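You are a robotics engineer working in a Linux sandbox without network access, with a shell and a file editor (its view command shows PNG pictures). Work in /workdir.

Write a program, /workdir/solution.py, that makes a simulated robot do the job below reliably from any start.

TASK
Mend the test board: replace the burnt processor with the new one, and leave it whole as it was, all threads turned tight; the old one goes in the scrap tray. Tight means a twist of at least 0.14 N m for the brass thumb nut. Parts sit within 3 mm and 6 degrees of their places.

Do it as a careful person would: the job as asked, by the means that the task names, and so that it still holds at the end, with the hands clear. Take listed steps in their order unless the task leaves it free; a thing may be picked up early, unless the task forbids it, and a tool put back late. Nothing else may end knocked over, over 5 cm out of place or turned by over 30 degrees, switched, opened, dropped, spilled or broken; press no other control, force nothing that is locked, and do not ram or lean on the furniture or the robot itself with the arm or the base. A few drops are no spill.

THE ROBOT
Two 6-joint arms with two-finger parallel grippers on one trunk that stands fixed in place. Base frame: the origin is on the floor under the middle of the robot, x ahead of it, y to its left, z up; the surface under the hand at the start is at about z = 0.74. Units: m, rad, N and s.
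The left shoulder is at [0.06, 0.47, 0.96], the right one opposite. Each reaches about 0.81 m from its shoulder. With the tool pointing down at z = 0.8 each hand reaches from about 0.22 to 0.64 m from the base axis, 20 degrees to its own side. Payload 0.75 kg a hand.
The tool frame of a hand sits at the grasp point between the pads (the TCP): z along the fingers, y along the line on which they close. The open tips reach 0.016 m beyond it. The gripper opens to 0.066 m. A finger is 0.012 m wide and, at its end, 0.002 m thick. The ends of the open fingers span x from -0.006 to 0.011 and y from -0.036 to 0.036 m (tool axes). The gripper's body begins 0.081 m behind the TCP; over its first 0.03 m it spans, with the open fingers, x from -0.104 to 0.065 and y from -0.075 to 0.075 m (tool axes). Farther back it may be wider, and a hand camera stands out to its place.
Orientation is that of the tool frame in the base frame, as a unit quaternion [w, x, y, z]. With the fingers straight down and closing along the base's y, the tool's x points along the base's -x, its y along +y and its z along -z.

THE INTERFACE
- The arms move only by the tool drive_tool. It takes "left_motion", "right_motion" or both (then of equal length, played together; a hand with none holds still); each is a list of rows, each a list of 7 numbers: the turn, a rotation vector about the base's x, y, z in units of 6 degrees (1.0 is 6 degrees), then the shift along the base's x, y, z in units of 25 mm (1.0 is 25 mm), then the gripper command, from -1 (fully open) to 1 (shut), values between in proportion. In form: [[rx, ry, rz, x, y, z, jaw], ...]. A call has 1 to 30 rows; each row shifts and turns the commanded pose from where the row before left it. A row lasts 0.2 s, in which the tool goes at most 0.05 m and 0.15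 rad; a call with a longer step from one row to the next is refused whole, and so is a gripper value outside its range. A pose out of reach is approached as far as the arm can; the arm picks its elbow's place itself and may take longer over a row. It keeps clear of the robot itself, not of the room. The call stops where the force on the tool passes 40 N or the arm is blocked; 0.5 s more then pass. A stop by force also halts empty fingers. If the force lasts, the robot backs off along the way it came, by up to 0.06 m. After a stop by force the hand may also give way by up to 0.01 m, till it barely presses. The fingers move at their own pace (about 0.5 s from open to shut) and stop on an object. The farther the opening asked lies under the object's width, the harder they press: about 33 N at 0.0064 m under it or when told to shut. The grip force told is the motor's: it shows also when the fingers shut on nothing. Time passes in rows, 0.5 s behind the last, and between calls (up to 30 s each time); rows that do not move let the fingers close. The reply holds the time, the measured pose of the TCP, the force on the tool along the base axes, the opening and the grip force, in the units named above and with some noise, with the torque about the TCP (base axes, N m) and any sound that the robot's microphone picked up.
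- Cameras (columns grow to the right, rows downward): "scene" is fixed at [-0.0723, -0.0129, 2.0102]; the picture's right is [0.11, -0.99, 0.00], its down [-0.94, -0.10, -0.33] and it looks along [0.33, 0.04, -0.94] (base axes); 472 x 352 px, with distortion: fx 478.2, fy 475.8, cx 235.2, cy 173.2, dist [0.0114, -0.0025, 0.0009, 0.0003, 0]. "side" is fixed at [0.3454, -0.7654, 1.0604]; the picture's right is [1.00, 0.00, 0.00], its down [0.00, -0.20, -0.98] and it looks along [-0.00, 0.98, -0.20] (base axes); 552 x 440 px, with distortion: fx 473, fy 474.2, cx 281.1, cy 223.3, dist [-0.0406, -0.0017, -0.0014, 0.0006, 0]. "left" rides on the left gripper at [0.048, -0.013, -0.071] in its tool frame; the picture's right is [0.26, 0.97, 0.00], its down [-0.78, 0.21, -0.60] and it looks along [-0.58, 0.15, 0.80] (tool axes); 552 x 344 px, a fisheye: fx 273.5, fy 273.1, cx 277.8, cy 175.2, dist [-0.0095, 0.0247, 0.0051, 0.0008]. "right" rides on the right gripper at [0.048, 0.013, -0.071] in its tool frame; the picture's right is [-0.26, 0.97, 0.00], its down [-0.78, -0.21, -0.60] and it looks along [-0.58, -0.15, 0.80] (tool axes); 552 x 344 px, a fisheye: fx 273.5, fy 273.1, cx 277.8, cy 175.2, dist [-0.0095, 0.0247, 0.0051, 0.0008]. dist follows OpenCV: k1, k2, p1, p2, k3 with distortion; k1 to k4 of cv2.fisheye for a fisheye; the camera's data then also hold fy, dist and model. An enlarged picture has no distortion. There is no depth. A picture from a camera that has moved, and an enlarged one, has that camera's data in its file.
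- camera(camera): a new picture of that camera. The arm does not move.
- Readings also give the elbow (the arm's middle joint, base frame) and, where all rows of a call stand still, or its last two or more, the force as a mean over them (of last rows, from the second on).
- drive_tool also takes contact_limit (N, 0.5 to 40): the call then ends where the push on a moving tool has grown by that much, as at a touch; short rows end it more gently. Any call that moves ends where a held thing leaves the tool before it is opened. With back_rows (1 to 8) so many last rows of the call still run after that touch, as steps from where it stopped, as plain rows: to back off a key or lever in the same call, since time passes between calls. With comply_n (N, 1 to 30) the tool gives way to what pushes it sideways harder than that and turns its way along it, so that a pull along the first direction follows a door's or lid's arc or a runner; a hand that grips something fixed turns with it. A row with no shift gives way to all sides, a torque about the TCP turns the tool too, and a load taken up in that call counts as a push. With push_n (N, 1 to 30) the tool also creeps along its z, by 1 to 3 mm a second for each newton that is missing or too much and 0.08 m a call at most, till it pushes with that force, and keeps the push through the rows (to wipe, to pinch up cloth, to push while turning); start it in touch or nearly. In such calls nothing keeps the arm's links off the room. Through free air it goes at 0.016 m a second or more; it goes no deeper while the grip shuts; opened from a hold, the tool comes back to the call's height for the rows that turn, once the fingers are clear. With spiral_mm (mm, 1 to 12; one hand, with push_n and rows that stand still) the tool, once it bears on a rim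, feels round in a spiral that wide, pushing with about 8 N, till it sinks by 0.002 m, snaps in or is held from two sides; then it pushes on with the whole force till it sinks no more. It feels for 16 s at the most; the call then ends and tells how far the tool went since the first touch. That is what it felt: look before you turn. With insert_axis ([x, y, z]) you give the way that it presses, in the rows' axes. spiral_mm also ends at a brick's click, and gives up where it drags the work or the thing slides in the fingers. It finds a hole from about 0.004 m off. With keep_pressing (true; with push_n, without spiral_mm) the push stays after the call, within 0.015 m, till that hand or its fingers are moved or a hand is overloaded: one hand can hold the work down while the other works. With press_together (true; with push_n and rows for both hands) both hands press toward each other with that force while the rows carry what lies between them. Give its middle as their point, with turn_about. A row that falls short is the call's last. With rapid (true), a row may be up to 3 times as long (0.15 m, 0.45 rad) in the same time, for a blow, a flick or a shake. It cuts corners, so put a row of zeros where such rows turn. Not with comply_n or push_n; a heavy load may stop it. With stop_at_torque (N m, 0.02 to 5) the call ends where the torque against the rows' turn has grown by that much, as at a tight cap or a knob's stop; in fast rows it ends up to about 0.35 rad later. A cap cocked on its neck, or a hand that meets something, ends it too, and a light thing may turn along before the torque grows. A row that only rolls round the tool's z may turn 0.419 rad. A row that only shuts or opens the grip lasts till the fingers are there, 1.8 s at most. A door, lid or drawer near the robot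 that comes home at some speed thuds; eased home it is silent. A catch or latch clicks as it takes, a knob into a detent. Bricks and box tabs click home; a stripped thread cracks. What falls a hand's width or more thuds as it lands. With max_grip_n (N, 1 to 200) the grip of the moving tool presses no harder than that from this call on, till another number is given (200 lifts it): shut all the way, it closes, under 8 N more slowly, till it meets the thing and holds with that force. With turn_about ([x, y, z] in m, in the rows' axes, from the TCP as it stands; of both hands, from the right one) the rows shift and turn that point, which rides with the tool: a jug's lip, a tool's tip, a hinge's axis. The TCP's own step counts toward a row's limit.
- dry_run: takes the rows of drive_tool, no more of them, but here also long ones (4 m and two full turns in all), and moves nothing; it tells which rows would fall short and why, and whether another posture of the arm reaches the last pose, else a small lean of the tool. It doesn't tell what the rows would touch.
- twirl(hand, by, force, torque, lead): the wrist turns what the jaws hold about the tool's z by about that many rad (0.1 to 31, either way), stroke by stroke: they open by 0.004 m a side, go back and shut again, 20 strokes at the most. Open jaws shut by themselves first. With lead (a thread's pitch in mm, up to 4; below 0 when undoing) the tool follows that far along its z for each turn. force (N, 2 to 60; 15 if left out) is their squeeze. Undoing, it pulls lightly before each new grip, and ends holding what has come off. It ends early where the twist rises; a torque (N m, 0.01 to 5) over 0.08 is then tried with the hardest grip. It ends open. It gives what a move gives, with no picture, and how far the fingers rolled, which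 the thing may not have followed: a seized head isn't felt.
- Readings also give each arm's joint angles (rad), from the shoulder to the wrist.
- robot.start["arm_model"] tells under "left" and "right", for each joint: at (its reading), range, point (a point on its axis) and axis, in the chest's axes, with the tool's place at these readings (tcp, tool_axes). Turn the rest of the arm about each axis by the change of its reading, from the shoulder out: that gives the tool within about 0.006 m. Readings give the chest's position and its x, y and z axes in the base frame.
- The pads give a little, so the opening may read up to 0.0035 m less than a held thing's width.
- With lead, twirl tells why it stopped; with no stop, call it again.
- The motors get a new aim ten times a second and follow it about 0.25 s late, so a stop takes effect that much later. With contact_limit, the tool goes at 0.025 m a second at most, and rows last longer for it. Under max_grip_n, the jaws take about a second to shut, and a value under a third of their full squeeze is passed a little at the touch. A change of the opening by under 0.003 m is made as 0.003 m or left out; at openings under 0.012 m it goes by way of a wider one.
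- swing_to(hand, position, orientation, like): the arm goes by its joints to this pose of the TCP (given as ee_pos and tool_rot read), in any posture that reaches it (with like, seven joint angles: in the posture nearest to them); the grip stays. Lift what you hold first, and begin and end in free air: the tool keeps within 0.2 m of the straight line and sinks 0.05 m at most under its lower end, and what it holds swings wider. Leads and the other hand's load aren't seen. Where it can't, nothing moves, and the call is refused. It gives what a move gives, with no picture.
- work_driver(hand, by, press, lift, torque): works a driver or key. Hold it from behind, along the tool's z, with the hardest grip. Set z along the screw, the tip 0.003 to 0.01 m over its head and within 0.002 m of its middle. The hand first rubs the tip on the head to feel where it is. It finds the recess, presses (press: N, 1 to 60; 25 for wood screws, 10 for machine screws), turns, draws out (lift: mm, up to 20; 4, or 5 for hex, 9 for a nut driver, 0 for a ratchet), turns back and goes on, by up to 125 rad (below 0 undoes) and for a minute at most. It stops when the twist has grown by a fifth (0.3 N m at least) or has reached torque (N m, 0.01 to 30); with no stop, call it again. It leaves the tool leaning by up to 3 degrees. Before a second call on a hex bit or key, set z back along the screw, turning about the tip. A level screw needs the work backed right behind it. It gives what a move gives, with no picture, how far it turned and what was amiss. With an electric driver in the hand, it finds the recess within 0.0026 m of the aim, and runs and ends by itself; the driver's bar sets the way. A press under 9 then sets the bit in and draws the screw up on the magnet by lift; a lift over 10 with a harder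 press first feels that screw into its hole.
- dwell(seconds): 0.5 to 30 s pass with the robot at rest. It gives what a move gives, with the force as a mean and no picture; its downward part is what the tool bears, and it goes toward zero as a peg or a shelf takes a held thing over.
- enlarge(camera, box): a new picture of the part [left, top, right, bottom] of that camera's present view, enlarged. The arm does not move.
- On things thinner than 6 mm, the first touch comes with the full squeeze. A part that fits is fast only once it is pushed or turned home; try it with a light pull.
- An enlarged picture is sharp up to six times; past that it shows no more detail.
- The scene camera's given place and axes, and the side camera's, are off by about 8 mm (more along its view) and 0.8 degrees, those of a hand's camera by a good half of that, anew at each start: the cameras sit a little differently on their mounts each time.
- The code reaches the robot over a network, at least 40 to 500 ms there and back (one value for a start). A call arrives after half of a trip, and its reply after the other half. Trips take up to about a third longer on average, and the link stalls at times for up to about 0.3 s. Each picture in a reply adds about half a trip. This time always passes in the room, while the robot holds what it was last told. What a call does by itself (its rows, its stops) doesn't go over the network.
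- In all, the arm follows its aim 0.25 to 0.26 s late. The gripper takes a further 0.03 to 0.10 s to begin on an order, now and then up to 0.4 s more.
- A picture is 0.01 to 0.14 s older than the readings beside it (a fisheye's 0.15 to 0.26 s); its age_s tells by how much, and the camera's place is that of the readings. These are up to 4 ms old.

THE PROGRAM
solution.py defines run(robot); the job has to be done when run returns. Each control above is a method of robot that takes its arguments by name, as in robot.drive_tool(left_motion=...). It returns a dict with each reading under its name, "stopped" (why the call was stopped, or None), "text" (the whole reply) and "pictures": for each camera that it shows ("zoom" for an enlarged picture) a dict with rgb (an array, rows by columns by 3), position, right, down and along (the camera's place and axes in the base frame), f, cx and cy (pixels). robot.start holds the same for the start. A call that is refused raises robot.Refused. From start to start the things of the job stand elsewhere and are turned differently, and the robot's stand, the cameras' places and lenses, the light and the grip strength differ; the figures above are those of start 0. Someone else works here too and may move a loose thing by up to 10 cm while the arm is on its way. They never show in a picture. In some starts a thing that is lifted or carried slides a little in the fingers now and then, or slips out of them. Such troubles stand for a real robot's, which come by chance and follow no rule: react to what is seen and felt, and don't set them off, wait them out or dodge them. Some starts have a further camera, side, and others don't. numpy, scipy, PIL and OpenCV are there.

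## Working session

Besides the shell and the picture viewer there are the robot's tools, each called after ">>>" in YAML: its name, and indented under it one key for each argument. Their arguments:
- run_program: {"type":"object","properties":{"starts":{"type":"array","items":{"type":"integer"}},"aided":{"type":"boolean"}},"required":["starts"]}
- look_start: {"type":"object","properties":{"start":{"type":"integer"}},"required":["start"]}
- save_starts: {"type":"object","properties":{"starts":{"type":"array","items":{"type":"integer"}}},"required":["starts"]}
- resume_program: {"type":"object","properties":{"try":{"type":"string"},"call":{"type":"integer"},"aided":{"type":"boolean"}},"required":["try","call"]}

Start 0 reads:
time: 0.0
left_ee_pos: [0.3476, 0.2313, 0.9892]
left_tool_rot: [-0.004, 0.001, 1.0, 0.004]
left_force: [0.2, -0.6, -0.1]
left_torque: [-0.01, 0.05, 0.0]
left_grip_width: 0.0661
left_grasp_force: 0.0
left_joint angles: [0.693, 0.08, 0.0, 1.709, 0.0, 1.365, 0.689]
left_elbow: [0.124, 0.4171, 1.254]
right_ee_pos: [0.2836, -0.0526, 1.0569]
right_tool_rot: [-0.003, -0.004, 1.0, -0.007]
right_force: [0.8, 0.6, 0.2]
right_torque: [0.08, -0.04, -0.01]
right_grip_width: 0.0661
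right_grasp_force: 0.0
right_joint angles: [1.079, 0.438, 0.0, 0.965, 0.0, 1.756, 1.072]
right_elbow: [0.146, -0.3099, 1.2069]
chest position: [0.0, 0.0002, 0.96]
chest axes: [[1.0, 0.0, 0.0], [0.0, 1.0, 0.0], [0.0, 0.0, 1.0]]
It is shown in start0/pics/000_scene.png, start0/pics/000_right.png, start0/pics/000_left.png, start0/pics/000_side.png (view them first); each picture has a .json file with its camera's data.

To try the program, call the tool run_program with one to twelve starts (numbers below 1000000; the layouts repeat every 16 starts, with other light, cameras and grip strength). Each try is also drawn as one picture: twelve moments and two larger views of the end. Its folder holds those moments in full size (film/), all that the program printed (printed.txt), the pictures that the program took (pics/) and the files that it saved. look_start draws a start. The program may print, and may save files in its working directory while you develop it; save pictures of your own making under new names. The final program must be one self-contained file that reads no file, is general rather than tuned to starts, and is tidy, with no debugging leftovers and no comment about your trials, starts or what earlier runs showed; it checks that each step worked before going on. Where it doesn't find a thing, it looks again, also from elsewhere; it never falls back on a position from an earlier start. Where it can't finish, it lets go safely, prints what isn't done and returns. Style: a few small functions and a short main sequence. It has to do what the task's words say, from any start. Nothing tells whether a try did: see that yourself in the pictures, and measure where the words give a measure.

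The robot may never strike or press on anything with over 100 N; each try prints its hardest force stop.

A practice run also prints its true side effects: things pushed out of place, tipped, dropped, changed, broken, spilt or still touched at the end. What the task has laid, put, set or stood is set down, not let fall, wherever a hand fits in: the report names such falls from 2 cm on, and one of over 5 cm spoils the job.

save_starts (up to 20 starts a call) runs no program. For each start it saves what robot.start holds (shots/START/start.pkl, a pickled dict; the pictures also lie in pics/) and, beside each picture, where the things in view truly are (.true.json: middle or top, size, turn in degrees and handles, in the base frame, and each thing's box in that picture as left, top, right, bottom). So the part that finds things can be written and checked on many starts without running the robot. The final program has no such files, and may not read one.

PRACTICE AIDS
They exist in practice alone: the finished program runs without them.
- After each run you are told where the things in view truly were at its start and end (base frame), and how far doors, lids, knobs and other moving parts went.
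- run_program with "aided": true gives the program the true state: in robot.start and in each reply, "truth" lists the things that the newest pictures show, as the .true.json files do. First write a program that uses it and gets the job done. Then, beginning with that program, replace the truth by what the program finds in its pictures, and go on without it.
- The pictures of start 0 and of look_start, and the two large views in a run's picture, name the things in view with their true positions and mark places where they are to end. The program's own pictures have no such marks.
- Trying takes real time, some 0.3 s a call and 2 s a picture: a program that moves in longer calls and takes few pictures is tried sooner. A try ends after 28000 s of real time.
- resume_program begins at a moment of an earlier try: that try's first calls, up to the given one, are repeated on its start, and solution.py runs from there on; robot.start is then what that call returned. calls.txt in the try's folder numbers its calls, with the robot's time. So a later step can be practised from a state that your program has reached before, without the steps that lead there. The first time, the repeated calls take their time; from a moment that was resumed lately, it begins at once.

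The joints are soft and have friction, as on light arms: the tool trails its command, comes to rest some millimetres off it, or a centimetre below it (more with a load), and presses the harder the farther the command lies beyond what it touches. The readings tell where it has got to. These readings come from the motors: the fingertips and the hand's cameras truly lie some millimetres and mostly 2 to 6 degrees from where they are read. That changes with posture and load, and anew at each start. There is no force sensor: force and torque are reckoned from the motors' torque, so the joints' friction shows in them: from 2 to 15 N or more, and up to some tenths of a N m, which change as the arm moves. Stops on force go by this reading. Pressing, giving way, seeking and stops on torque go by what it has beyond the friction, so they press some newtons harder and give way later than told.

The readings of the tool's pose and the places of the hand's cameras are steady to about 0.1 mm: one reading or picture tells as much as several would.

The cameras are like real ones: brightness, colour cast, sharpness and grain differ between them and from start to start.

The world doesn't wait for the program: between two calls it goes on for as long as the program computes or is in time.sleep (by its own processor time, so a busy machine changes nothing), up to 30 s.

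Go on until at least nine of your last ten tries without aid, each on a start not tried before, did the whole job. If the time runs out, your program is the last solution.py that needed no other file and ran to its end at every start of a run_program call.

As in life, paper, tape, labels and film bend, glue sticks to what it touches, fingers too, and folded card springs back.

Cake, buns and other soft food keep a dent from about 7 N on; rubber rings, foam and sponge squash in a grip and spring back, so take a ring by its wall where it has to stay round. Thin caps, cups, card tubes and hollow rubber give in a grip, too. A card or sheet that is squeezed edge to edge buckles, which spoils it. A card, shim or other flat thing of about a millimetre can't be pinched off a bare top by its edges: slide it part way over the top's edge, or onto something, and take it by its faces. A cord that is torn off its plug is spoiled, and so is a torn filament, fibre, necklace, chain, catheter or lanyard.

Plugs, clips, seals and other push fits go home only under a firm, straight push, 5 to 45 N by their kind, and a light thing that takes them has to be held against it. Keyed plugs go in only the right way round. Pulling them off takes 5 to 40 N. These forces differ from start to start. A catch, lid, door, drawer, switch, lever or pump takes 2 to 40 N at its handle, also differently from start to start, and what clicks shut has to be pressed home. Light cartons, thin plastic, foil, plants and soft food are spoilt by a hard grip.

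```bash
cd /workdir; ls -laR . | head -60; cat start0/pics/*.json; nproc; free -g
```

```text
.:
total 16
drwxr-xr-x  4 agent agent 4096 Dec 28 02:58 .
drwxr-xr-x 22 root  root  4096 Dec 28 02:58 ..
drwxr-xr-x  2 agent agent 4096 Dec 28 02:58 pics
drwxr-xr-x  3 agent agent 4096 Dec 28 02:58 start0

./pics:
total 8
drwxr-xr-x 2 agent agent 4096 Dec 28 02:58 .
drwxr-xr-x 4 agent agent 4096 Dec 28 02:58 ..

./start0:
total 12
drwxr-xr-x 3 agent agent 4096 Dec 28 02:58 .
drwxr-xr-x 4 agent agent 4096 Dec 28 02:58 ..
drwxr-xr-x 2 agent agent 4096 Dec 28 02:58 pics

./start0/pics:
total 1220
drwxr-xr-x 2 agent agent   4096 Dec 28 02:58 .
drwxr-xr-x 3 agent agent   4096 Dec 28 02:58 ..
-rw-r--r-- 1 agent agent    273 Jan  1  1970 000_left.json
-rw-r--r-- 1 agent agent 322187 Jan  1  1970 000_left.png
-rw-r--r-- 1 agent agent    274 Jan  1  1970 000_right.json
-rw-r--r-- 1 agent agent 275232 Jan  1  1970 000_right.png
-rw-r--r-- 1 agent agent    278 Jan  1  1970 000_scene.json
-rw-r--r-- 1 agent agent 272012 Jan  1  1970 000_scene.png
-rw-r--r-- 1 agent agent    275 Jan  1  1970 000_side.json
-rw-r--r-- 1 agent agent 348143 Jan  1  1970 000_side.png
{"position": [0.3004, 0.2175, 1.0605], "right": [-0.2534, 0.9673, 0.0099], "down": [0.781, 0.1984, 0.5922], "along": [0.5709, 0.1578, -0.8057], "f": 273.5, "cx": 277.8, "cy": 175.2, "fy": 273.1, "dist": [-0.0095, 0.0247, 0.0051, 0.0008], "model": "fisheye", "age_s": 0.193}{"position": [0.2359, -0.0389, 1.127], "right": [0.2504, 0.968, -0.0159], "down": [0.7804, -0.192, 0.5951], "along": [0.5731, -0.1614, -0.8035], "f": 273.5, "cx": 277.8, "cy": 175.2, "fy": 273.1, "dist": [-0.0095, 0.0247, 0.0051, 0.0008], "model": "fisheye", "age_s": 0.195}{"position": [-0.0723, -0.0129, 2.0102], "right": [0.1054, -0.9944, 0.0], "down": [-0.9372, -0.0994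, -0.3344], "along": [0.3326, 0.0353, -0.9424], "f": 478.2, "cx": 235.2, "cy": 173.2, "fy": 475.8, "dist": [0.0114, -0.0025, 0.0009, 0.0003, 0], "model": "radial", "age_s": 0.045}{"position": [0.3454, -0.7654, 1.0604], "right": [1.0, 0.0035, 0.0], "down": [0.0007, -0.2032, -0.9791], "along": [-0.0035, 0.9791, -0.2032], "f": 473.0, "cx": 281.1, "cy": 223.3, "fy": 474.2, "dist": [-0.0406, -0.0017, -0.0014, 0.0006, 0], "model": "radial", "age_s": 0.026}2
               total        used        free      shared  buff/cache   available
Mem:               3           0           3           0           0           3
Swap:              0           0           0
```

View /workdir/start0/pics/000_scene.png

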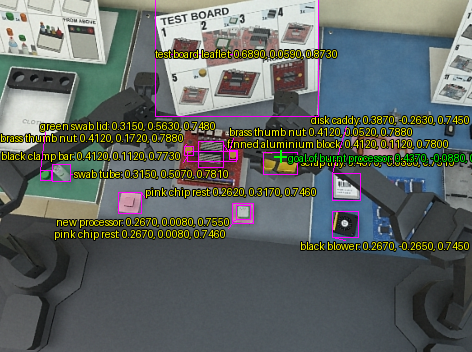

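View /workdir/start0/pics/000_right.png

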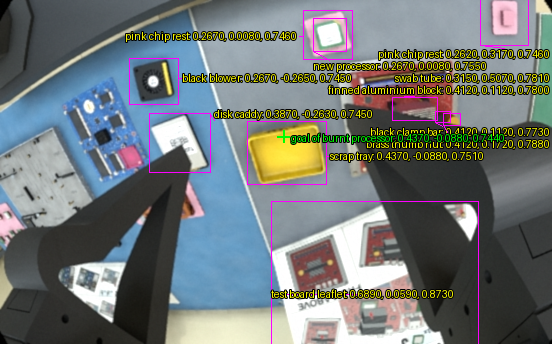

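View /workdir/start0/pics/000_left.png

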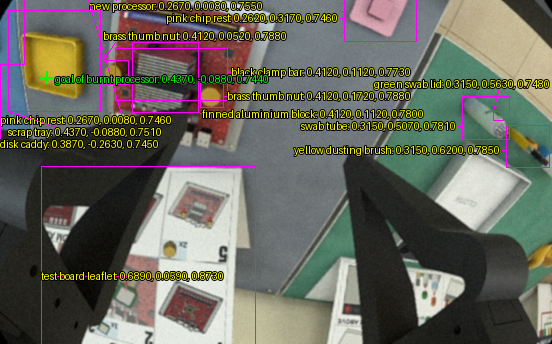

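View /workdir/start0/pics/000_side.png

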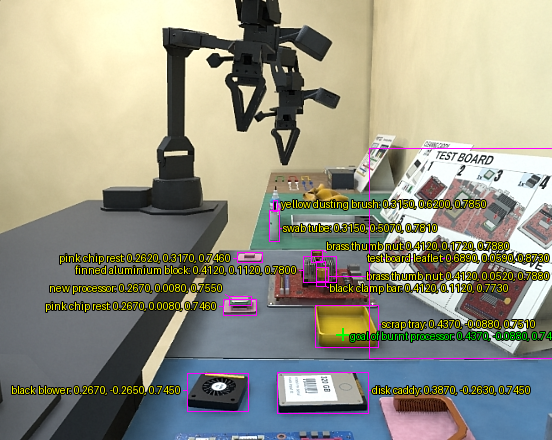

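>>> save_starts:
  starts: [0,1,2,3,4,5,6,7,8,9,10,11,12,13,14,15]

```text
shots/0: start.pkl, pics/000_scene.true.json, pics/000_right.true.json, pics/000_left.true.json, pics/000_side.true.json
shots/1: start.pkl, pics/000_scene.true.json, pics/000_right.true.json, pics/000_left.true.json, pics/000_side.true.json
shots/2: start.pkl, pics/000_scene.true.json, pics/000_right.true.json, pics/000_left.true.json, pics/000_side.true.json
shots/3: start.pkl, pics/000_scene.true.json, pics/000_right.true.json, pics/000_left.true.json, pics/000_side.true.json
shots/4: start.pkl, pics/000_scene.true.json, pics/000_right.true.json, pics/000_left.true.json, pics/000_side.true.json
shots/5: start.pkl, pics/000_scene.true.json, pics/000_right.true.json, pics/000_left.true.json, pics/000_side.true.json
shots/6: start.pkl, pics/000_scene.true.json, pics/000_right.true.json, pics/000_left.true.json, pics/000_side.true.json
shots/7: start.pkl, pics/000_scene.true.json, pics/000_right.true.json, pics/000_left.true.json, pics/000_side.true.json
shots/8: start.pkl, pics/000_scene.true.json, pics/000_right.true.json, pics/000_left.true.json, pics/000_side.true.json
shots/9: start.pkl, pics/000_scene.true.json, pics/000_right.true.json, pics/000_left.true.json, pics/000_side.true.json
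shots/10: start.pkl, pics/000_scene.true.json, pics/000_right.true.json, pics/000_left.true.json, pics/000_side.true.json
shots/11: start.pkl, pics/000_scene.true.json, pics/000_right.true.json, pics/000_left.true.json, pics/000_side.true.json
shots/12: start.pkl, pics/000_scene.true.json, pics/000_right.true.json, pics/000_left.true.json, pics/000_side.true.json
shots/13: start.pkl, pics/000_scene.true.json, pics/000_right.true.json, pics/000_left.true.json, pics/000_side.true.json
shots/14: start.pkl, pics/000_scene.true.json, pics/000_right.true.json, pics/000_left.true.json, pics/000_side.true.json
shots/15: start.pkl, pics/000_scene.true.json, pics/000_right.true.json, pics/000_left.true.json, pics/000_side.true.json
```

>>> look_start:
  start: 1

```text
time: 0.0
left_ee_pos: [0.3847, 0.3597, 1.0248]
left_tool_rot: [-0.007, 0.001, 1.0, 0.002]
left_force: [0.4, 0.2, 0.3]
left_torque: [-0.04, 0.01, -0.01]
left_grip_width: 0.0659
left_grasp_force: 0.1
left_joint angles: [0.326, -0.037, 0.0, 1.733, 0.002, 1.461, 0.325]
left_elbow: [0.1059, 0.4539, 1.2619]
right_ee_pos: [0.352, -0.0097, 0.9632]
right_tool_rot: [-0.005, -0.002, 1.0, -0.009]
right_force: [-0.9, -1.3, 0.3]
right_torque: [-0.01, -0.01, -0.03]
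right_grip_width: 0.0659
right_grasp_force: 0.0
right_joint angles: [1.005, 0.763, 0.0, 0.717, 0.0, 1.682, 1.002]
right_elbow: [0.1939, -0.2589, 1.1361]
chest position: [-0.0002, -0.0002, 0.96]
chest axes: [[1.0, 0.0, 0.0], [0.0, 1.0, 0.0], [0.0, 0.0, 1.0]]
pictures: runs/002_start1/pics/000_scene.png, runs/002_start1/pics/000_right.png, runs/002_start1/pics/000_left.png, runs/002_start1/pics/000_side.png
```

```bash
cd /workdir; ls shots/0 shots/0/pics; cat shots/0/pics/000_scene.true.json | python3 -m json.tool | head -300; python3 -c "
import pickle
d=pickle.load(open('shots/0/start.pkl','rb'))
for k,v in d.items():
    if k=='pictures':
        for c,p in v.items(): print(c,{a:(b if a!='rgb' else b.shape) for a,b in p.items()})
    else: print(k,v)
"; python3 -V; pip list 2>/dev/null
```

```text
shots/0:
pics
start.pkl

shots/0/pics:
000_left.json
000_left.png
000_left.true.json
000_right.json
000_right.png
000_right.true.json
000_scene.json
000_scene.png
000_scene.true.json
000_side.json
000_side.png
000_side.true.json
{
    "time_s": 0.0,
    "things": [
        {
            "name": "new processor",
            "centre": [
                0.267,
                0.008,
                0.755
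            ],
            "size": [
                0.038,
                0.038,
                0.004
            ],
            "yaw": -86.0,
            "tilt": 0,
            "foot_top_z": [
                0.753,
                0.757
            ],
            "box": [
                236,
                205,
                250,
                219
            ]
        },
        {
            "name": "finned aluminium block",
            "centre": [
                0.412,
                0.112,
                0.78
            ],
            "size": [
                0.058,
                0.058,
                0.034
            ],
            "yaw": -90.0,
            "tilt": 0,
            "foot_top_z": [
                0.763,
                0.797
            ],
            "box": [
                198,
                141,
                223,
                167
            ]
        },
        {
            "name": "black clamp bar",
            "centre": [
                0.412,
                0.112,
                0.773
            ],
            "size": [
                0.136,
                0.013,
                0.009
            ],
            "yaw": -90.0,
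            "tilt": 0,
            "foot_top_z": [
                0.769,
                0.778
            ],
            "box": [
                187,
                151,
                236,
                161
            ]
        },
        {
            "name": "brass thumb nut",
            "centre": [
                0.412,
                0.172,
                0.788
            ],
            "size": [
                0.022,
                0.022,
                0.021
            ],
            "yaw": -90.0,
            "tilt": 0,
            "foot_top_z": [
                0.778,
                0.799
            ],
            "box": [
                184,
                146,
                193,
                155
            ]
        },
        {
            "name": "brass thumb nut",
            "centre": [
                0.412,
                0.052,
                0.788
            ],
            "size": [
                0.022,
                0.022,
                0.021
            ],
            "yaw": -90.0,
            "tilt": 0,
            "foot_top_z": [
                0.778,
                0.799
            ],
            "box": [
                229,
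                150,
                237,
                159
            ]
        },
        {
            "name": "rig scrap",
            "top": [
                0.437,
                -0.088,
                0.744
            ],
            "size": [
                0.104,
                0.079
            ],
            "yaw": -90.0
        },
        {
            "name": "pink chip rest",
            "centre": [
                0.262,
                0.317,
                0.746
            ],
            "size": [
                0.056,
                0.056,
                0.013
            ],
            "yaw": -90.0,
            "tilt": 0,
            "foot_top_z": [
                0.74,
                0.753
            ],
            "box": [
                118,
                192,
                141,
                213
            ]
        },
        {
            "name": "pink chip rest",
            "centre": [
                0.267,
                0.008,
                0.746
            ],
            "size": [
                0.056,
                0.056,
                0.013
            ],
            "yaw": -86.0,
            "tilt": 0,
            "foot_top_z": [
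                0.74,
                0.753
            ],
            "box": [
                232,
                203,
                253,
                223
            ]
        },
        {
            "name": "scrap tray",
            "centre": [
                0.437,
                -0.088,
                0.751
            ],
            "size": [
                0.11,
                0.085,
                0.022
            ],
            "yaw": -90.0,
            "tilt": 0,
            "foot_top_z": [
                0.74,
                0.762
            ],
            "box": [
                263,
                152,
                297,
                174
            ]
        },
        {
            "name": "swab tube",
            "centre": [
                0.315,
                0.507,
                0.781
            ],
            "size": [
                0.024,
                0.024,
                0.083
            ],
            "yaw": -90.0,
            "tilt": 0,
            "foot_top_z": [
                0.74,
                0.823
            ],
            "box": [
                52,
                164,
                70,
                181
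            ]
        },
        {
            "name": "black blower",
            "centre": [
                0.267,
                -0.265,
                0.745
            ],
            "size": [
                0.06,
                0.06,
                0.01
            ],
            "yaw": -98.0,
            "tilt": 0,
            "foot_top_z": [
                0.74,
                0.75
            ],
            "box": [
                332,
                211,
                358,
                237
            ]
        },
        {
            "name": "disk caddy",
            "centre": [
                0.387,
                -0.263,
                0.745
            ],
            "size": [
                0.07,
                0.1,
                0.01
            ],
            "yaw": -87.0,
            "tilt": 0,
            "foot_top_z": [
                0.74,
                0.749
            ],
            "box": [
                332,
                173,
                360,
                200
            ]
        },
        {
            "name": "test board leaflet",
            "centre": [
                0.689,
                0.059,
                0.873
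            ],
            "size": [
                0.42,
stopped None
text time: 0.0
left_ee_pos: [0.3476, 0.2313, 0.9892]
left_tool_rot: [-0.004, 0.001, 1.0, 0.004]
left_force: [0.2, -0.6, -0.1]
left_torque: [-0.01, 0.05, 0.0]
left_grip_width: 0.0661
left_grasp_force: 0.0
left_joint angles: [0.693, 0.08, 0.0, 1.709, 0.0, 1.365, 0.689]
left_elbow: [0.124, 0.4171, 1.254]
right_ee_pos: [0.2836, -0.0526, 1.0569]
right_tool_rot: [-0.003, -0.004, 1.0, -0.007]
right_force: [0.8, 0.6, 0.2]
right_torque: [0.08, -0.04, -0.01]
right_grip_width: 0.0661
right_grasp_force: 0.0
right_joint angles: [1.079, 0.438, 0.0, 0.965, 0.0, 1.756, 1.072]
right_elbow: [0.146, -0.3099, 1.2069]
chest position: [0.0, 0.0002, 0.96]
chest axes: [[1.0, 0.0, 0.0], [0.0, 1.0, 0.0], [0.0, 0.0, 1.0]]
time 0.0
left_ee_pos [0.3476, 0.2313, 0.9892]
left_tool_rot [-0.004, 0.001, 1.0, 0.004]
left_force [0.2, -0.6, -0.1]
left_torque [-0.01, 0.05, 0.0]
left_grip_width 0.0661
left_grasp_force 0.0
left_joint angles [0.693, 0.08, 0.0, 1.709, 0.0, 1.365, 0.689]
left_elbow [0.124, 0.4171, 1.254]
right_ee_pos [0.2836, -0.0526, 1.0569]
right_tool_rot [-0.003, -0.004, 1.0, -0.007]
right_force [0.8, 0.6, 0.2]
right_torque [0.08, -0.04, -0.01]
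right_grip_width 0.0661
right_grasp_force 0.0
right_joint angles [1.079, 0.438, 0.0, 0.965, 0.0, 1.756, 1.072]
right_elbow [0.146, -0.3099, 1.2069]
chest position [0.0, 0.0002, 0.96]
chest axes [[1.0, 0.0, 0.0], [0.0, 1.0, 0.0], [0.0, 0.0, 1.0]]
scene {'position': array([-0.0723, -0.0129,  2.0102]), 'right': array([ 0.1054, -0.9944,  0.    ]), 'down': array([-0.9372, -0.0994, -0.3344]), 'along': array([ 0.3326,  0.0353, -0.9424]), 'f': 478.2, 'cx': 235.2, 'cy': 173.2, 'fy': 475.8, 'dist': array([ 0.0114, -0.0025,  0.0009,  0.0003,  0.    ]), 'model': 'radial', 'age_s': 0.045, 'rgb': (352, 472, 3)}
right {'position': array([ 0.2359, -0.0389,  1.127 ]), 'right': array([ 0.2504,  0.968 , -0.0159]), 'down': array([ 0.7804, -0.192 ,  0.5951]), 'along': array([ 0.5731, -0.1614, -0.8035]), 'f': 273.5, 'cx': 277.8, 'cy': 175.2, 'fy': 273.1, 'dist': array([-0.0095,  0.0247,  0.0051,  0.0008]), 'model': 'fisheye', 'age_s': 0.195, 'rgb': (344, 552, 3)}
left {'position': array([0.3004, 0.2175, 1.0605]), 'right': array([-0.2534,  0.9673,  0.0099]), 'down': array([0.781 , 0.1984, 0.5922]), 'along': array([ 0.5709,  0.1578, -0.8057]), 'f': 273.5, 'cx': 277.8, 'cy': 175.2, 'fy': 273.1, 'dist': array([-0.0095,  0.0247,  0.0051,  0.0008]), 'model': 'fisheye', 'age_s': 0.193, 'rgb': (344, 552, 3)}
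side {'position': array([ 0.3454, -0.7654,  1.0604]), 'right': array([1.    , 0.0035, 0.    ]), 'down': array([ 7.000e-04, -2.032e-01, -9.791e-01]), 'along': array([-0.0035,  0.9791, -0.2032]), 'f': 473.0, 'cx': 281.1, 'cy': 223.3, 'fy': 474.2, 'dist': array([-0.0406, -0.0017, -0.0014,  0.0006,  0.    ]), 'model': 'radial', 'age_s': 0.026, 'rgb': (440, 552, 3)}
arm_model {'left': {'at': [0.6929, 0.08046, 0.00017, 1.70938, -0.00017, 1.36502, 0.68993], 'range': [[-3.05433, 3.05433], [-1.81514, 1.22173], [0.0, 0.0], [0.03491, 3.10669], [-3.05433, 3.05433], [-1.8326, 2.19911], [-3.05433, 3.05433]], 'point': [[0.06, 0.47, -0.0481], [0.06, 0.47, 0.0], [0.06, 0.47, 0.0], [0.1242, 0.4167, 0.2942], [0.2744, 0.292, 0.2508], [0.3495, 0.2296, 0.229], [0.3485, 0.2305, 0.1243]], 'axis': [[0.0, 0.0, -1.0], [0.6387, 0.7694, 0.0], [0.0, 0.0, 0.0], [0.6387, 0.7694, 0.0], [-0.751, 0.6235, 0.2173], [0.6388, 0.7694, 0.0003], [0.0101, -0.0087, 0.9999]], 'slides': [False, False, False, False, False, False, False], 'tcp': [0.3476, 0.2314, 0.0293], 'tool_axes': [[-1.0, 0.0022, 0.0093], [0.0023, 1.0, 0.0087], [-0.0093, 0.0087, -0.9999]]}, 'right': {'at': [1.07896, 0.43755, 0.0, 0.96552, 0.00035, 1.75528, 1.07198], 'range': [[-3.05433, 3.05433], [-1.81514, 1.22173], [0.0, 0.0], [0.03491, 3.10669], [-3.05433, 3.05433], [-1.8326, 2.19911], [-3.05433, 3.05433]], 'point': [[0.06, -0.47, -0.048], [0.06, -0.47, 0.0], [0.06, -0.47, 0.0], [0.1455, -0.3104, 0.2465], [0.2386, -0.1366, 0.2799], [0.2852, -0.0497, 0.2966], [0.2843, -0.0512, 0.1919]], 'axis': [[0.0, 0.0, 1.0], [-0.8815, 0.4722, 0.0], [0.0, 0.0, 0.0], [-0.8815, 0.4722, 0.0], [0.4656, 0.8691, 0.167], [-0.8815, 0.4722, 0.0003], [-0.0081, -0.0145, -0.9999]], 'slides': [False, False, False, False, False, False, False], 'tcp': [0.2836, -0.0526, 0.0969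], 'tool_axes': [[-1.0, -0.0062, 0.0074], [-0.0063, 0.9999, -0.0145], [-0.0073, -0.0145, -0.9999]]}}
Python 3.13.15
```

View /workdir/runs/002_start1/pics/000_scene.png

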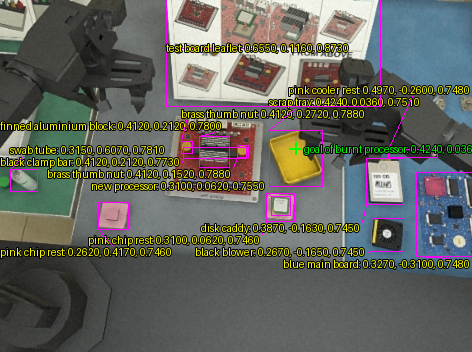

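```bash
cd /workdir; python3 -c "
import json,glob,pickle
for s in range(16):
    T={}
    for f in glob.glob(f'shots/{s}/pics/*.true.json'):
        for t in json.load(open(f))['things']:
            k=(t['name'],tuple(t.get('centre',t.get('top',[]))))
            T[k]=t
    d=pickle.load(open(f'shots/{s}/start.pkl','rb'))
    print('--',s,list(d['pictures']),d['left_ee_pos'],d['right_ee_pos'],d['chest position'], d['arm_model']['left']['point'][1])
    for k,t in sorted(T.items()):
        if s==0 or any(w in k[0] for w in ['proc','block','nut','bar','chip rest','tray','leaflet','board']):
            if s>0 and ('main' in k[0] or 'leaflet' in k[0] and 'test' not in k[0]): continue
            print('   ',k[0],k[1],t.get('size') if s==0 else '',t.get('yaw'),{a:b for a,b in t.items() if a not in ('name','centre','top','size','yaw','box','tilt','foot_top_z')})
"
python3 -c "
import numpy,scipy,cv2,PIL; print(numpy.__version__,scipy.__version__,cv2.__version__,PIL.__version__)
try:
  import matplotlib; print(matplotlib.__version__)
except Exception as e: print(e)
"
python3 -c "
from PIL import Image
ims=[Image.open(f'/workdir/shots/{s}/pics/000_scene.png') for s in range(16)]
print([i.size for i in ims])
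W=Image.new('RGB',(480*4,360*4))
for k,i in enumerate(ims): W.paste(i.resize((480,360)),(480*(k%4),360*(k//4)))
W.save('/tmp/m.png')
"
```

```text
-- 0 ['scene', 'right', 'left', 'side'] [0.3476, 0.2313, 0.9892] [0.2836, -0.0526, 1.0569] [0.0, 0.0002, 0.96] [0.06, 0.47, 0.0]
    black blower (0.267, -0.265, 0.745) [0.06, 0.06, 0.01] -98.0 {}
    black clamp bar (0.412, 0.112, 0.773) [0.136, 0.013, 0.009] -90.0 {}
    brass thumb nut (0.412, 0.052, 0.788) [0.022, 0.022, 0.021] -90.0 {}
    brass thumb nut (0.412, 0.172, 0.788) [0.022, 0.022, 0.021] -90.0 {}
    disk caddy (0.387, -0.263, 0.745) [0.07, 0.1, 0.01] -87.0 {}
    finned aluminium block (0.412, 0.112, 0.78) [0.058, 0.058, 0.034] -90.0 {}
    green swab lid (0.315, 0.563, 0.748) [0.026, 0.026, 0.016] -90.0 {}
    new processor (0.267, 0.008, 0.755) [0.038, 0.038, 0.004] -86.0 {}
    pink chip rest (0.262, 0.317, 0.746) [0.056, 0.056, 0.013] -90.0 {}
    pink chip rest (0.267, 0.008, 0.746) [0.056, 0.056, 0.013] -86.0 {}
    rig scrap (0.437, -0.088, 0.744) [0.104, 0.079] -90.0 {}
    scrap tray (0.437, -0.088, 0.751) [0.11, 0.085, 0.022] -90.0 {}
    swab tube (0.315, 0.507, 0.781) [0.024, 0.024, 0.083] -90.0 {}
    test board leaflet (0.689, 0.059, 0.873) [0.42, 0.193, 0.265] -72.0 {}
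    yellow dusting brush (0.315, 0.62, 0.785) [0.027, 0.014, 0.09] -90.0 {}
-- 1 ['scene', 'right', 'left', 'side'] [0.3847, 0.3597, 1.0248] [0.352, -0.0097, 0.9632] [-0.0002, -0.0002, 0.96] [0.06, 0.47, 0.0]
    black clamp bar (0.412, 0.212, 0.773)  -90.0 {}
    brass thumb nut (0.412, 0.152, 0.788)  -90.0 {}
    brass thumb nut (0.412, 0.272, 0.788)  -90.0 {}
    finned aluminium block (0.412, 0.212, 0.78)  -90.0 {}
    new processor (0.31, 0.062, 0.755)  -91.0 {}
    pink chip rest (0.262, 0.417, 0.746)  -90.0 {}
    pink chip rest (0.31, 0.062, 0.746)  -91.0 {}
    scrap tray (0.424, 0.036, 0.751)  24.0 {}
    test board leaflet (0.655, 0.116, 0.873)  -88.0 {}
-- 2 ['scene', 'right', 'left', 'side'] [0.4191, 0.3941, 1.0229] [0.3471, -0.0558, 0.9645] [-0.0002, 0.0001, 0.9601] [0.06, 0.47, 0.0]
    black clamp bar (0.462, 0.212, 0.773)  -90.0 {}
    brass thumb nut (0.462, 0.152, 0.788)  -90.0 {}
    brass thumb nut (0.462, 0.272, 0.788)  -90.0 {}
    finned aluminium block (0.462, 0.212, 0.78)  -90.0 {}
    new processor (0.342, 0.041, 0.755)  -93.0 {}
    pink chip rest (0.312, 0.417, 0.746)  -90.0 {}
    pink chip rest (0.342, 0.041, 0.746)  -93.0 {}
    scrap tray (0.487, 0.012, 0.751)  -90.0 {}
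    test board leaflet (0.691, 0.194, 0.873)  -91.0 {}
-- 3 ['scene', 'right', 'left', 'side'] [0.4084, 0.2394, 1.0319] [0.347, -0.0622, 1.0049] [0.0, 0.0, 0.9601] [0.06, 0.47, 0.0]
    black clamp bar (0.412, 0.112, 0.773)  -90.0 {}
    brass thumb nut (0.412, 0.052, 0.788)  -90.0 {}
    brass thumb nut (0.412, 0.172, 0.788)  -90.0 {}
    finned aluminium block (0.412, 0.112, 0.78)  -90.0 {}
    new processor (0.273, -0.03, 0.755)  -61.0 {}
    pink chip rest (0.262, 0.317, 0.746)  -90.0 {}
    pink chip rest (0.273, -0.03, 0.746)  -61.0 {}
    scrap tray (0.437, -0.088, 0.751)  -90.0 {}
    test board leaflet (0.627, 0.028, 0.873)  -91.0 {}
-- 4 ['scene', 'right', 'left', 'side'] [0.3613, 0.2093, 1.0438] [0.3431, -0.0821, 1.0208] [-0.0, 0.0001, 0.96] [0.06, 0.47, 0.0]
    black clamp bar (0.412, 0.112, 0.773)  -90.0 {}
    brass thumb nut (0.412, 0.052, 0.788)  -90.0 {}
    brass thumb nut (0.412, 0.172, 0.788)  -90.0 {}
    finned aluminium block (0.412, 0.112, 0.78)  -90.0 {}
    new processor (0.299, -0.094, 0.755)  -99.0 {}
    pink chip rest (0.262, 0.317, 0.746)  -90.0 {}
    pink chip rest (0.299, -0.094, 0.746)  -99.0 {}
    scrap tray (0.417, -0.092, 0.751)  161.0 {}
    test board leaflet (0.714, 0.01, 0.873)  -84.0 {}
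-- 5 ['scene', 'right', 'left', 'side'] [0.3054, 0.178, 1.0949] [0.3341, -0.1113, 1.0164] [0.0001, -0.0, 0.96] [0.06, 0.47, 0.0]
    black clamp bar (0.412, 0.112, 0.773)  -90.0 {}
    brass thumb nut (0.412, 0.052, 0.788)  -90.0 {}
    brass thumb nut (0.412, 0.172, 0.788)  -90.0 {}
    finned aluminium block (0.412, 0.112, 0.78)  -90.0 {}
    new processor (0.303, -0.056, 0.755)  -69.0 {}
    pink chip rest (0.262, 0.317, 0.746)  -90.0 {}
    pink chip rest (0.303, -0.056, 0.746)  -69.0 {}
    scrap tray (0.408, -0.061, 0.751)  -83.0 {}
    test board leaflet (0.65, 0.012, 0.873)  -104.0 {}
-- 6 ['scene', 'right', 'left', 'side'] [0.3433, 0.0787, 1.0073] [0.3417, -0.2884, 1.0157] [-0.0002, -0.0002, 0.96] [0.06, 0.47, 0.0]
    black clamp bar (0.462, -0.038, 0.773)  -90.0 {}
    brass thumb nut (0.462, -0.098, 0.788)  -90.0 {}
    brass thumb nut (0.462, 0.022, 0.788)  -90.0 {}
    finned aluminium block (0.462, -0.038, 0.78)  -90.0 {}
    new processor (0.311, -0.234, 0.755)  -104.0 {}
    pink chip rest (0.311, -0.234, 0.746)  -104.0 {}
    pink chip rest (0.312, 0.167, 0.746)  -90.0 {}
    scrap tray (0.457, -0.213, 0.751)  -103.0 {}
-- 7 ['scene', 'right', 'left', 'side'] [0.3141, 0.2756, 1.0845] [0.2876, -0.0159, 1.0354] [-0.0002, 0.0, 0.96] [0.06, 0.47, 0.0]
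    black clamp bar (0.462, 0.162, 0.773)  -90.0 {}
    brass thumb nut (0.462, 0.102, 0.788)  -90.0 {}
    brass thumb nut (0.462, 0.222, 0.788)  -90.0 {}
    finned aluminium block (0.462, 0.162, 0.78)  -90.0 {}
    new processor (0.284, 0.05, 0.755)  -80.0 {}
    pink chip rest (0.284, 0.05, 0.746)  -80.0 {}
    pink chip rest (0.312, 0.367, 0.746)  -90.0 {}
    scrap tray (0.471, -0.03, 0.751)  -80.0 {}
-- 8 ['scene', 'right', 'left', 'side'] [0.4182, 0.3909, 1.0368] [0.2824, -0.0582, 1.0525] [-0.0, 0.0001, 0.9601] [0.06, 0.47, 0.0]
    black clamp bar (0.412, 0.162, 0.773)  -90.0 {}
    brass thumb nut (0.412, 0.102, 0.788)  -90.0 {}
    brass thumb nut (0.412, 0.222, 0.788)  -90.0 {}
    finned aluminium block (0.412, 0.162, 0.78)  -90.0 {}
    new processor (0.294, 0.01, 0.755)  -100.0 {}
    pink chip rest (0.262, 0.367, 0.746)  -90.0 {}
    pink chip rest (0.294, 0.01, 0.746)  -100.0 {}
    scrap tray (0.437, -0.038, 0.751)  -90.0 {}
    test board leaflet (0.69, 0.202, 0.873)  -75.0 {}
-- 9 ['scene', 'right', 'left', 'side'] [0.4597, 0.3337, 0.9888] [0.334, -0.1117, 0.9935] [0.0001, 0.0001, 0.9602] [0.06, 0.47, 0.0]
    black clamp bar (0.412, 0.112, 0.773)  -90.0 {}
    brass thumb nut (0.412, 0.052, 0.788)  -90.0 {}
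    brass thumb nut (0.412, 0.172, 0.788)  -90.0 {}
    finned aluminium block (0.412, 0.112, 0.78)  -90.0 {}
    new processor (0.297, -0.04, 0.755)  -92.0 {}
    pink chip rest (0.262, 0.317, 0.746)  -90.0 {}
    pink chip rest (0.297, -0.04, 0.746)  -92.0 {}
    scrap tray (0.424, -0.088, 0.751)  -56.0 {}
-- 10 ['scene', 'right', 'left', 'side'] [0.3136, 0.1636, 1.0881] [0.3841, -0.1613, 0.9656] [-0.0, 0.0, 0.96] [0.06, 0.47, 0.0]
    black clamp bar (0.462, 0.062, 0.773)  -90.0 {}
    brass thumb nut (0.462, 0.002, 0.788)  -90.0 {}
    brass thumb nut (0.462, 0.122, 0.788)  -90.0 {}
    finned aluminium block (0.462, 0.062, 0.78)  -90.0 {}
    new processor (0.315, -0.034, 0.755)  -96.0 {}
    pink chip rest (0.312, 0.267, 0.746)  -90.0 {}
    pink chip rest (0.315, -0.034, 0.746)  -96.0 {}
    scrap tray (0.487, -0.138, 0.751)  -90.0 {}
-- 11 ['scene', 'right', 'left', 'side'] [0.262, 0.1228, 1.0853] [0.3288, -0.1278, 1.016] [-0.0003, 0.0001, 0.9599] [0.06, 0.47, 0.0]
    black clamp bar (0.462, 0.062, 0.773)  -90.0 {}
    brass thumb nut (0.462, 0.002, 0.788)  -90.0 {}
    brass thumb nut (0.462, 0.122, 0.788)  -90.0 {}
    finned aluminium block (0.462, 0.062, 0.78)  -90.0 {}
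    new processor (0.302, 0.016, 0.755)  -81.0 {}
    pink chip rest (0.302, 0.016, 0.746)  -81.0 {}
    pink chip rest (0.312, 0.267, 0.746)  -90.0 {}
    scrap tray (0.487, -0.138, 0.751)  -90.0 {}
    test board leaflet (0.693, -0.077, 0.873)  -91.0 {}
-- 12 ['scene', 'right', 'left', 'side'] [0.3634, 0.2054, 1.0483] [0.282, -0.0591, 1.0569] [0.0001, -0.0, 0.9601] [0.06, 0.47, 0.0]
    black clamp bar (0.412, 0.112, 0.773)  -90.0 {}
    brass thumb nut (0.412, 0.052, 0.788)  -90.0 {}
    brass thumb nut (0.412, 0.172, 0.788)  -90.0 {}
    finned aluminium block (0.412, 0.112, 0.78)  -90.0 {}
    new processor (0.323, -0.138, 0.755)  -119.0 {}
    pink chip rest (0.262, 0.317, 0.746)  -90.0 {}
    pink chip rest (0.323, -0.138, 0.746)  -119.0 {}
    scrap tray (0.437, -0.088, 0.751)  -90.0 {}
-- 13 ['scene', 'right', 'left', 'side'] [0.4107, 0.4117, 1.0943] [0.3522, -0.0249, 1.0107] [-0.0001, 0.0001, 0.96] [0.06, 0.47, 0.0]
    black clamp bar (0.362, 0.212, 0.773)  -90.0 {}
    brass thumb nut (0.362, 0.152, 0.788)  -90.0 {}
    brass thumb nut (0.362, 0.272, 0.788)  -90.0 {}
    finned aluminium block (0.362, 0.212, 0.78)  -90.0 {}
    new processor (0.278, -0.009, 0.755)  -59.0 {}
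    pink chip rest (0.212, 0.417, 0.746)  -90.0 {}
    pink chip rest (0.278, -0.009, 0.746)  -59.0 {}
    scrap tray (0.387, 0.012, 0.751)  -90.0 {}
    test board leaflet (0.601, 0.12, 0.873)  -84.0 {}
-- 14 ['scene', 'right', 'left', 'side'] [0.3409, 0.2413, 1.0343] [0.2795, -0.0711, 1.0429] [0.0, -0.0, 0.9601] [0.06, 0.47, 0.0]
    black clamp bar (0.412, 0.112, 0.773)  -90.0 {}
    brass thumb nut (0.412, 0.052, 0.788)  -90.0 {}
    brass thumb nut (0.412, 0.172, 0.788)  -90.0 {}
    finned aluminium block (0.412, 0.112, 0.78)  -90.0 {}
    new processor (0.293, -0.105, 0.755)  -56.0 {}
    pink chip rest (0.262, 0.317, 0.746)  -90.0 {}
    pink chip rest (0.293, -0.105, 0.746)  -56.0 {}
    scrap tray (0.437, -0.088, 0.751)  -90.0 {}
    test board leaflet (0.691, 0.093, 0.873)  -109.0 {}
-- 15 ['scene', 'right', 'left', 'side'] [0.38, 0.4581, 1.0393] [0.3523, -0.0152, 0.964] [-0.0, 0.0, 0.9601] [0.06, 0.47, 0.0]
    black clamp bar (0.362, 0.212, 0.773)  -90.0 {}
    brass thumb nut (0.362, 0.152, 0.788)  -90.0 {}
    brass thumb nut (0.362, 0.272, 0.788)  -90.0 {}
    finned aluminium block (0.362, 0.212, 0.78)  -90.0 {}
    new processor (0.283, -0.02, 0.755)  -110.0 {}
    pink chip rest (0.212, 0.417, 0.746)  -90.0 {}
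    pink chip rest (0.283, -0.02, 0.746)  -110.0 {}
    scrap tray (0.387, 0.012, 0.751)  -90.0 {}
2.3.5 1.16.1 4.12.0 12.3.0
No module named 'matplotlib'
[(472, 352), (472, 352), (472, 352), (472, 352), (472, 352), (472, 352), (472, 352), (472, 352), (472, 352), (472, 352), (472, 352), (472, 352), (472, 352), (472, 352), (472, 352), (472, 352)]
```

View /tmp/m.png

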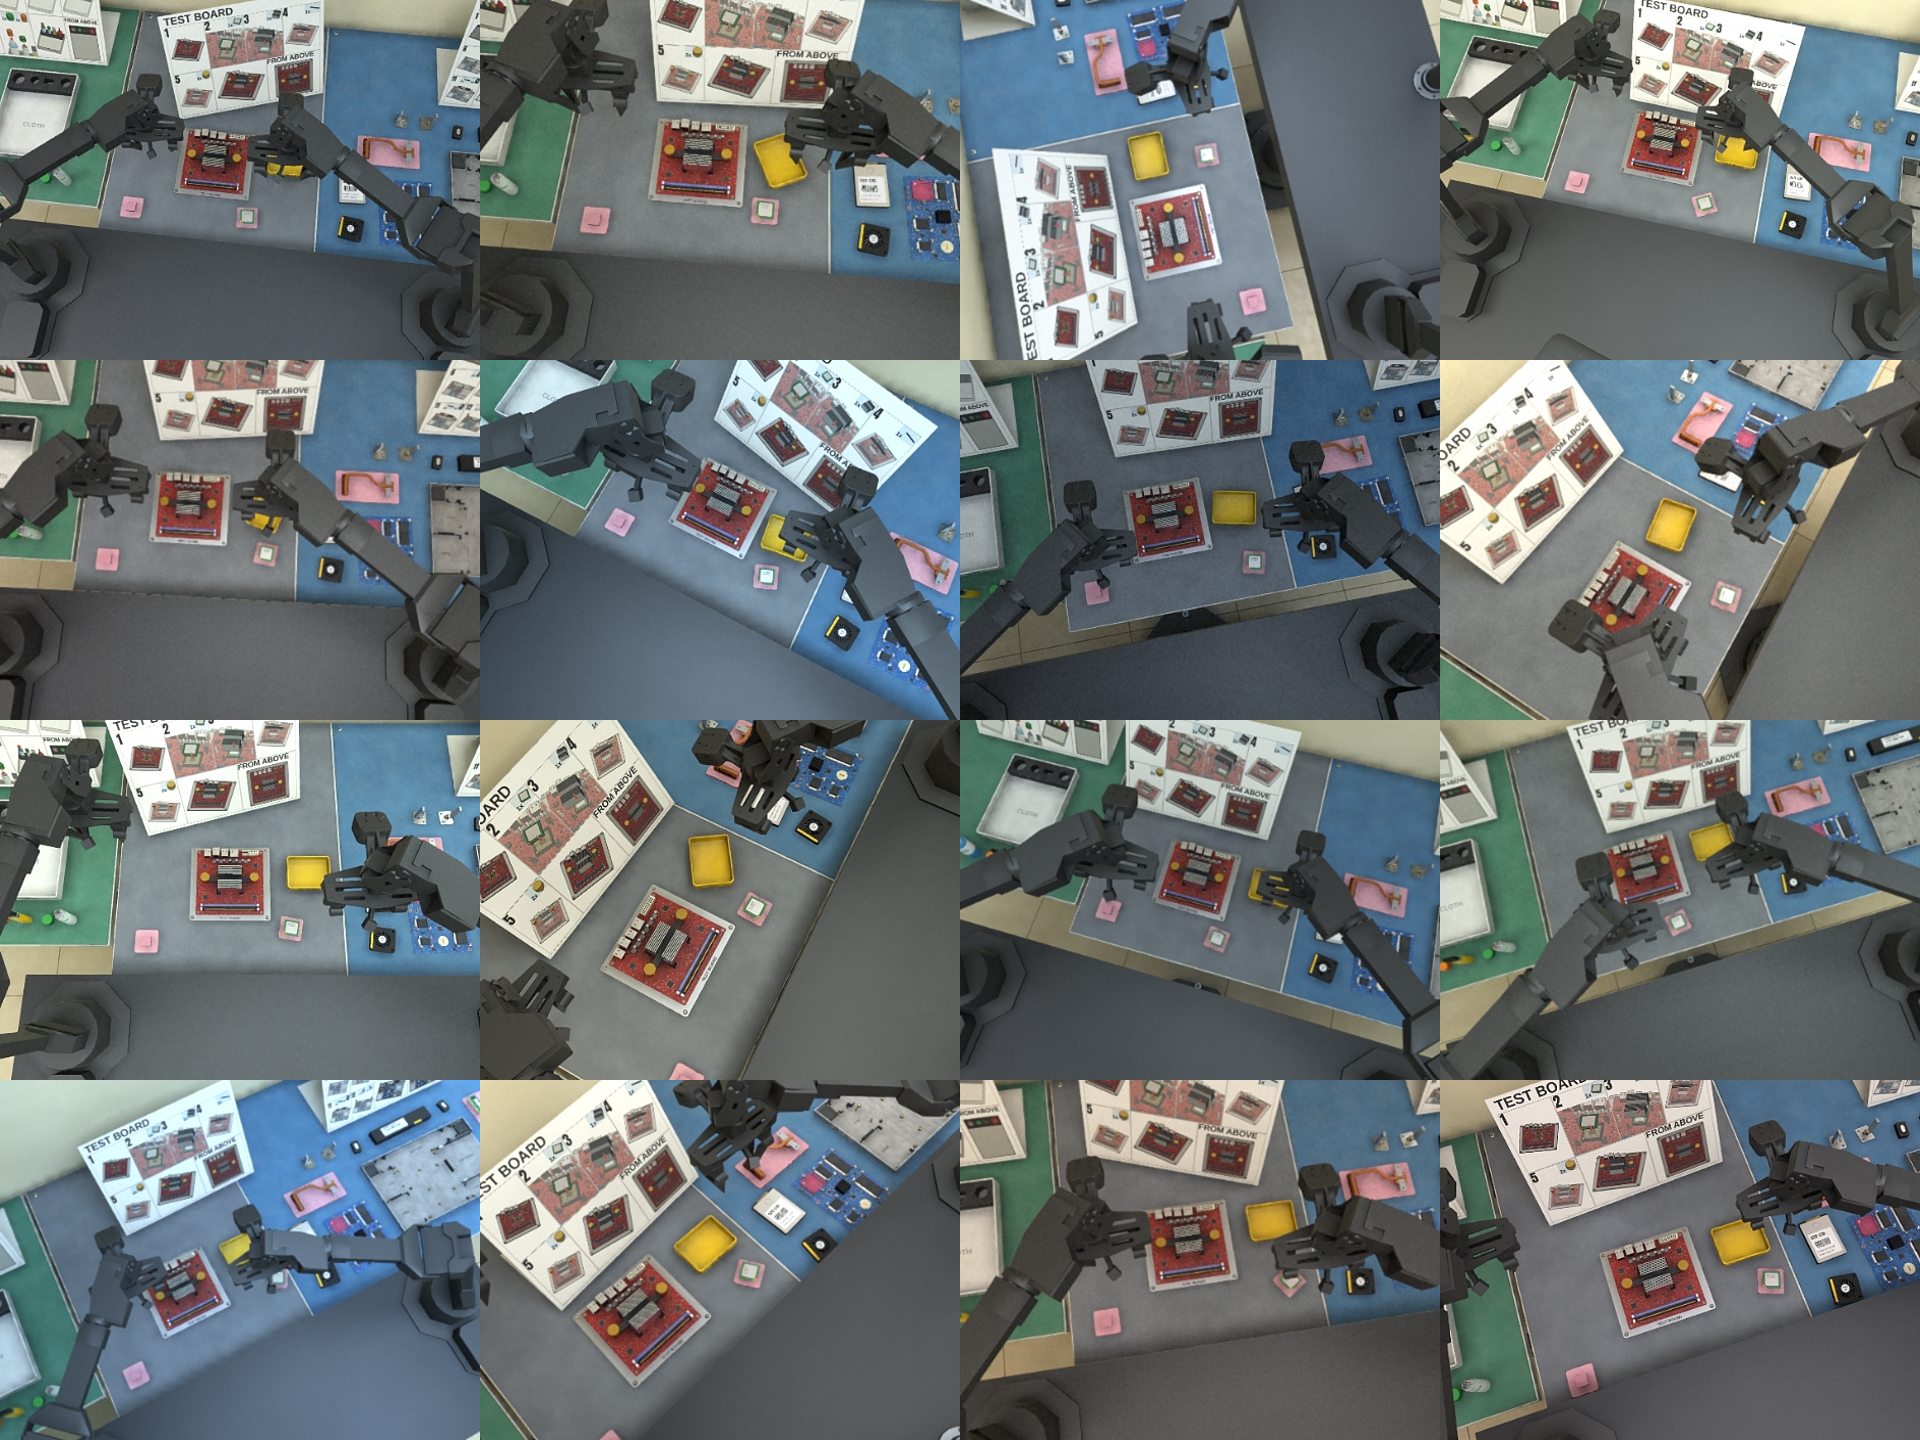

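```bash
cd /workdir; cat > solution.py <<'EOF'
import numpy as np, json
from scipy.spatial.transform import Rotation as Rot
def run(robot):
    print(json.dumps(robot.start.get('truth'))[:6000])
    r=robot.enlarge(camera='side',box=[370,130,552,360])
    print(r['text'])
    print({k:(v if k!='rgb' else v.shape) for k,v in r['pictures']['zoom'].items()})
    r=robot.enlarge(camera='side',box=[270,240,362,313])
    r=robot.enlarge(camera='side',box=[200,240,292,320])
    r=robot.drive_tool(left_motion=[[0,0,0,0,1,0,-1]]*4,right_motion=[[0,0,0,0,-1,0,-1]]*4)
    print(r['text']); print(r.keys(), r['pictures'].keys())
    r=robot.enlarge(camera='scene',box=[150,0,240,70])
    r=robot.enlarge(camera='scene',box=[230,0,330,70])
    r=robot.enlarge(camera='scene',box=[150,55,240,120])
    r=robot.enlarge(camera='scene',box=[230,50,330,120])
    r=robot.enlarge(camera='scene',box=[165,120,260,200])
    r=robot.enlarge(camera='scene',box=[215,190,275,235])
    r=robot.enlarge(camera='left',box=[90,0,250,150])
    r=robot.enlarge(camera='right',box=[290,0,380,70])
    print(r['text'])
    print({k:(v if k!='rgb' else v.shape) for k,v in r['pictures']['zoom'].items()})
EOF
```

```text
(no output)
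```

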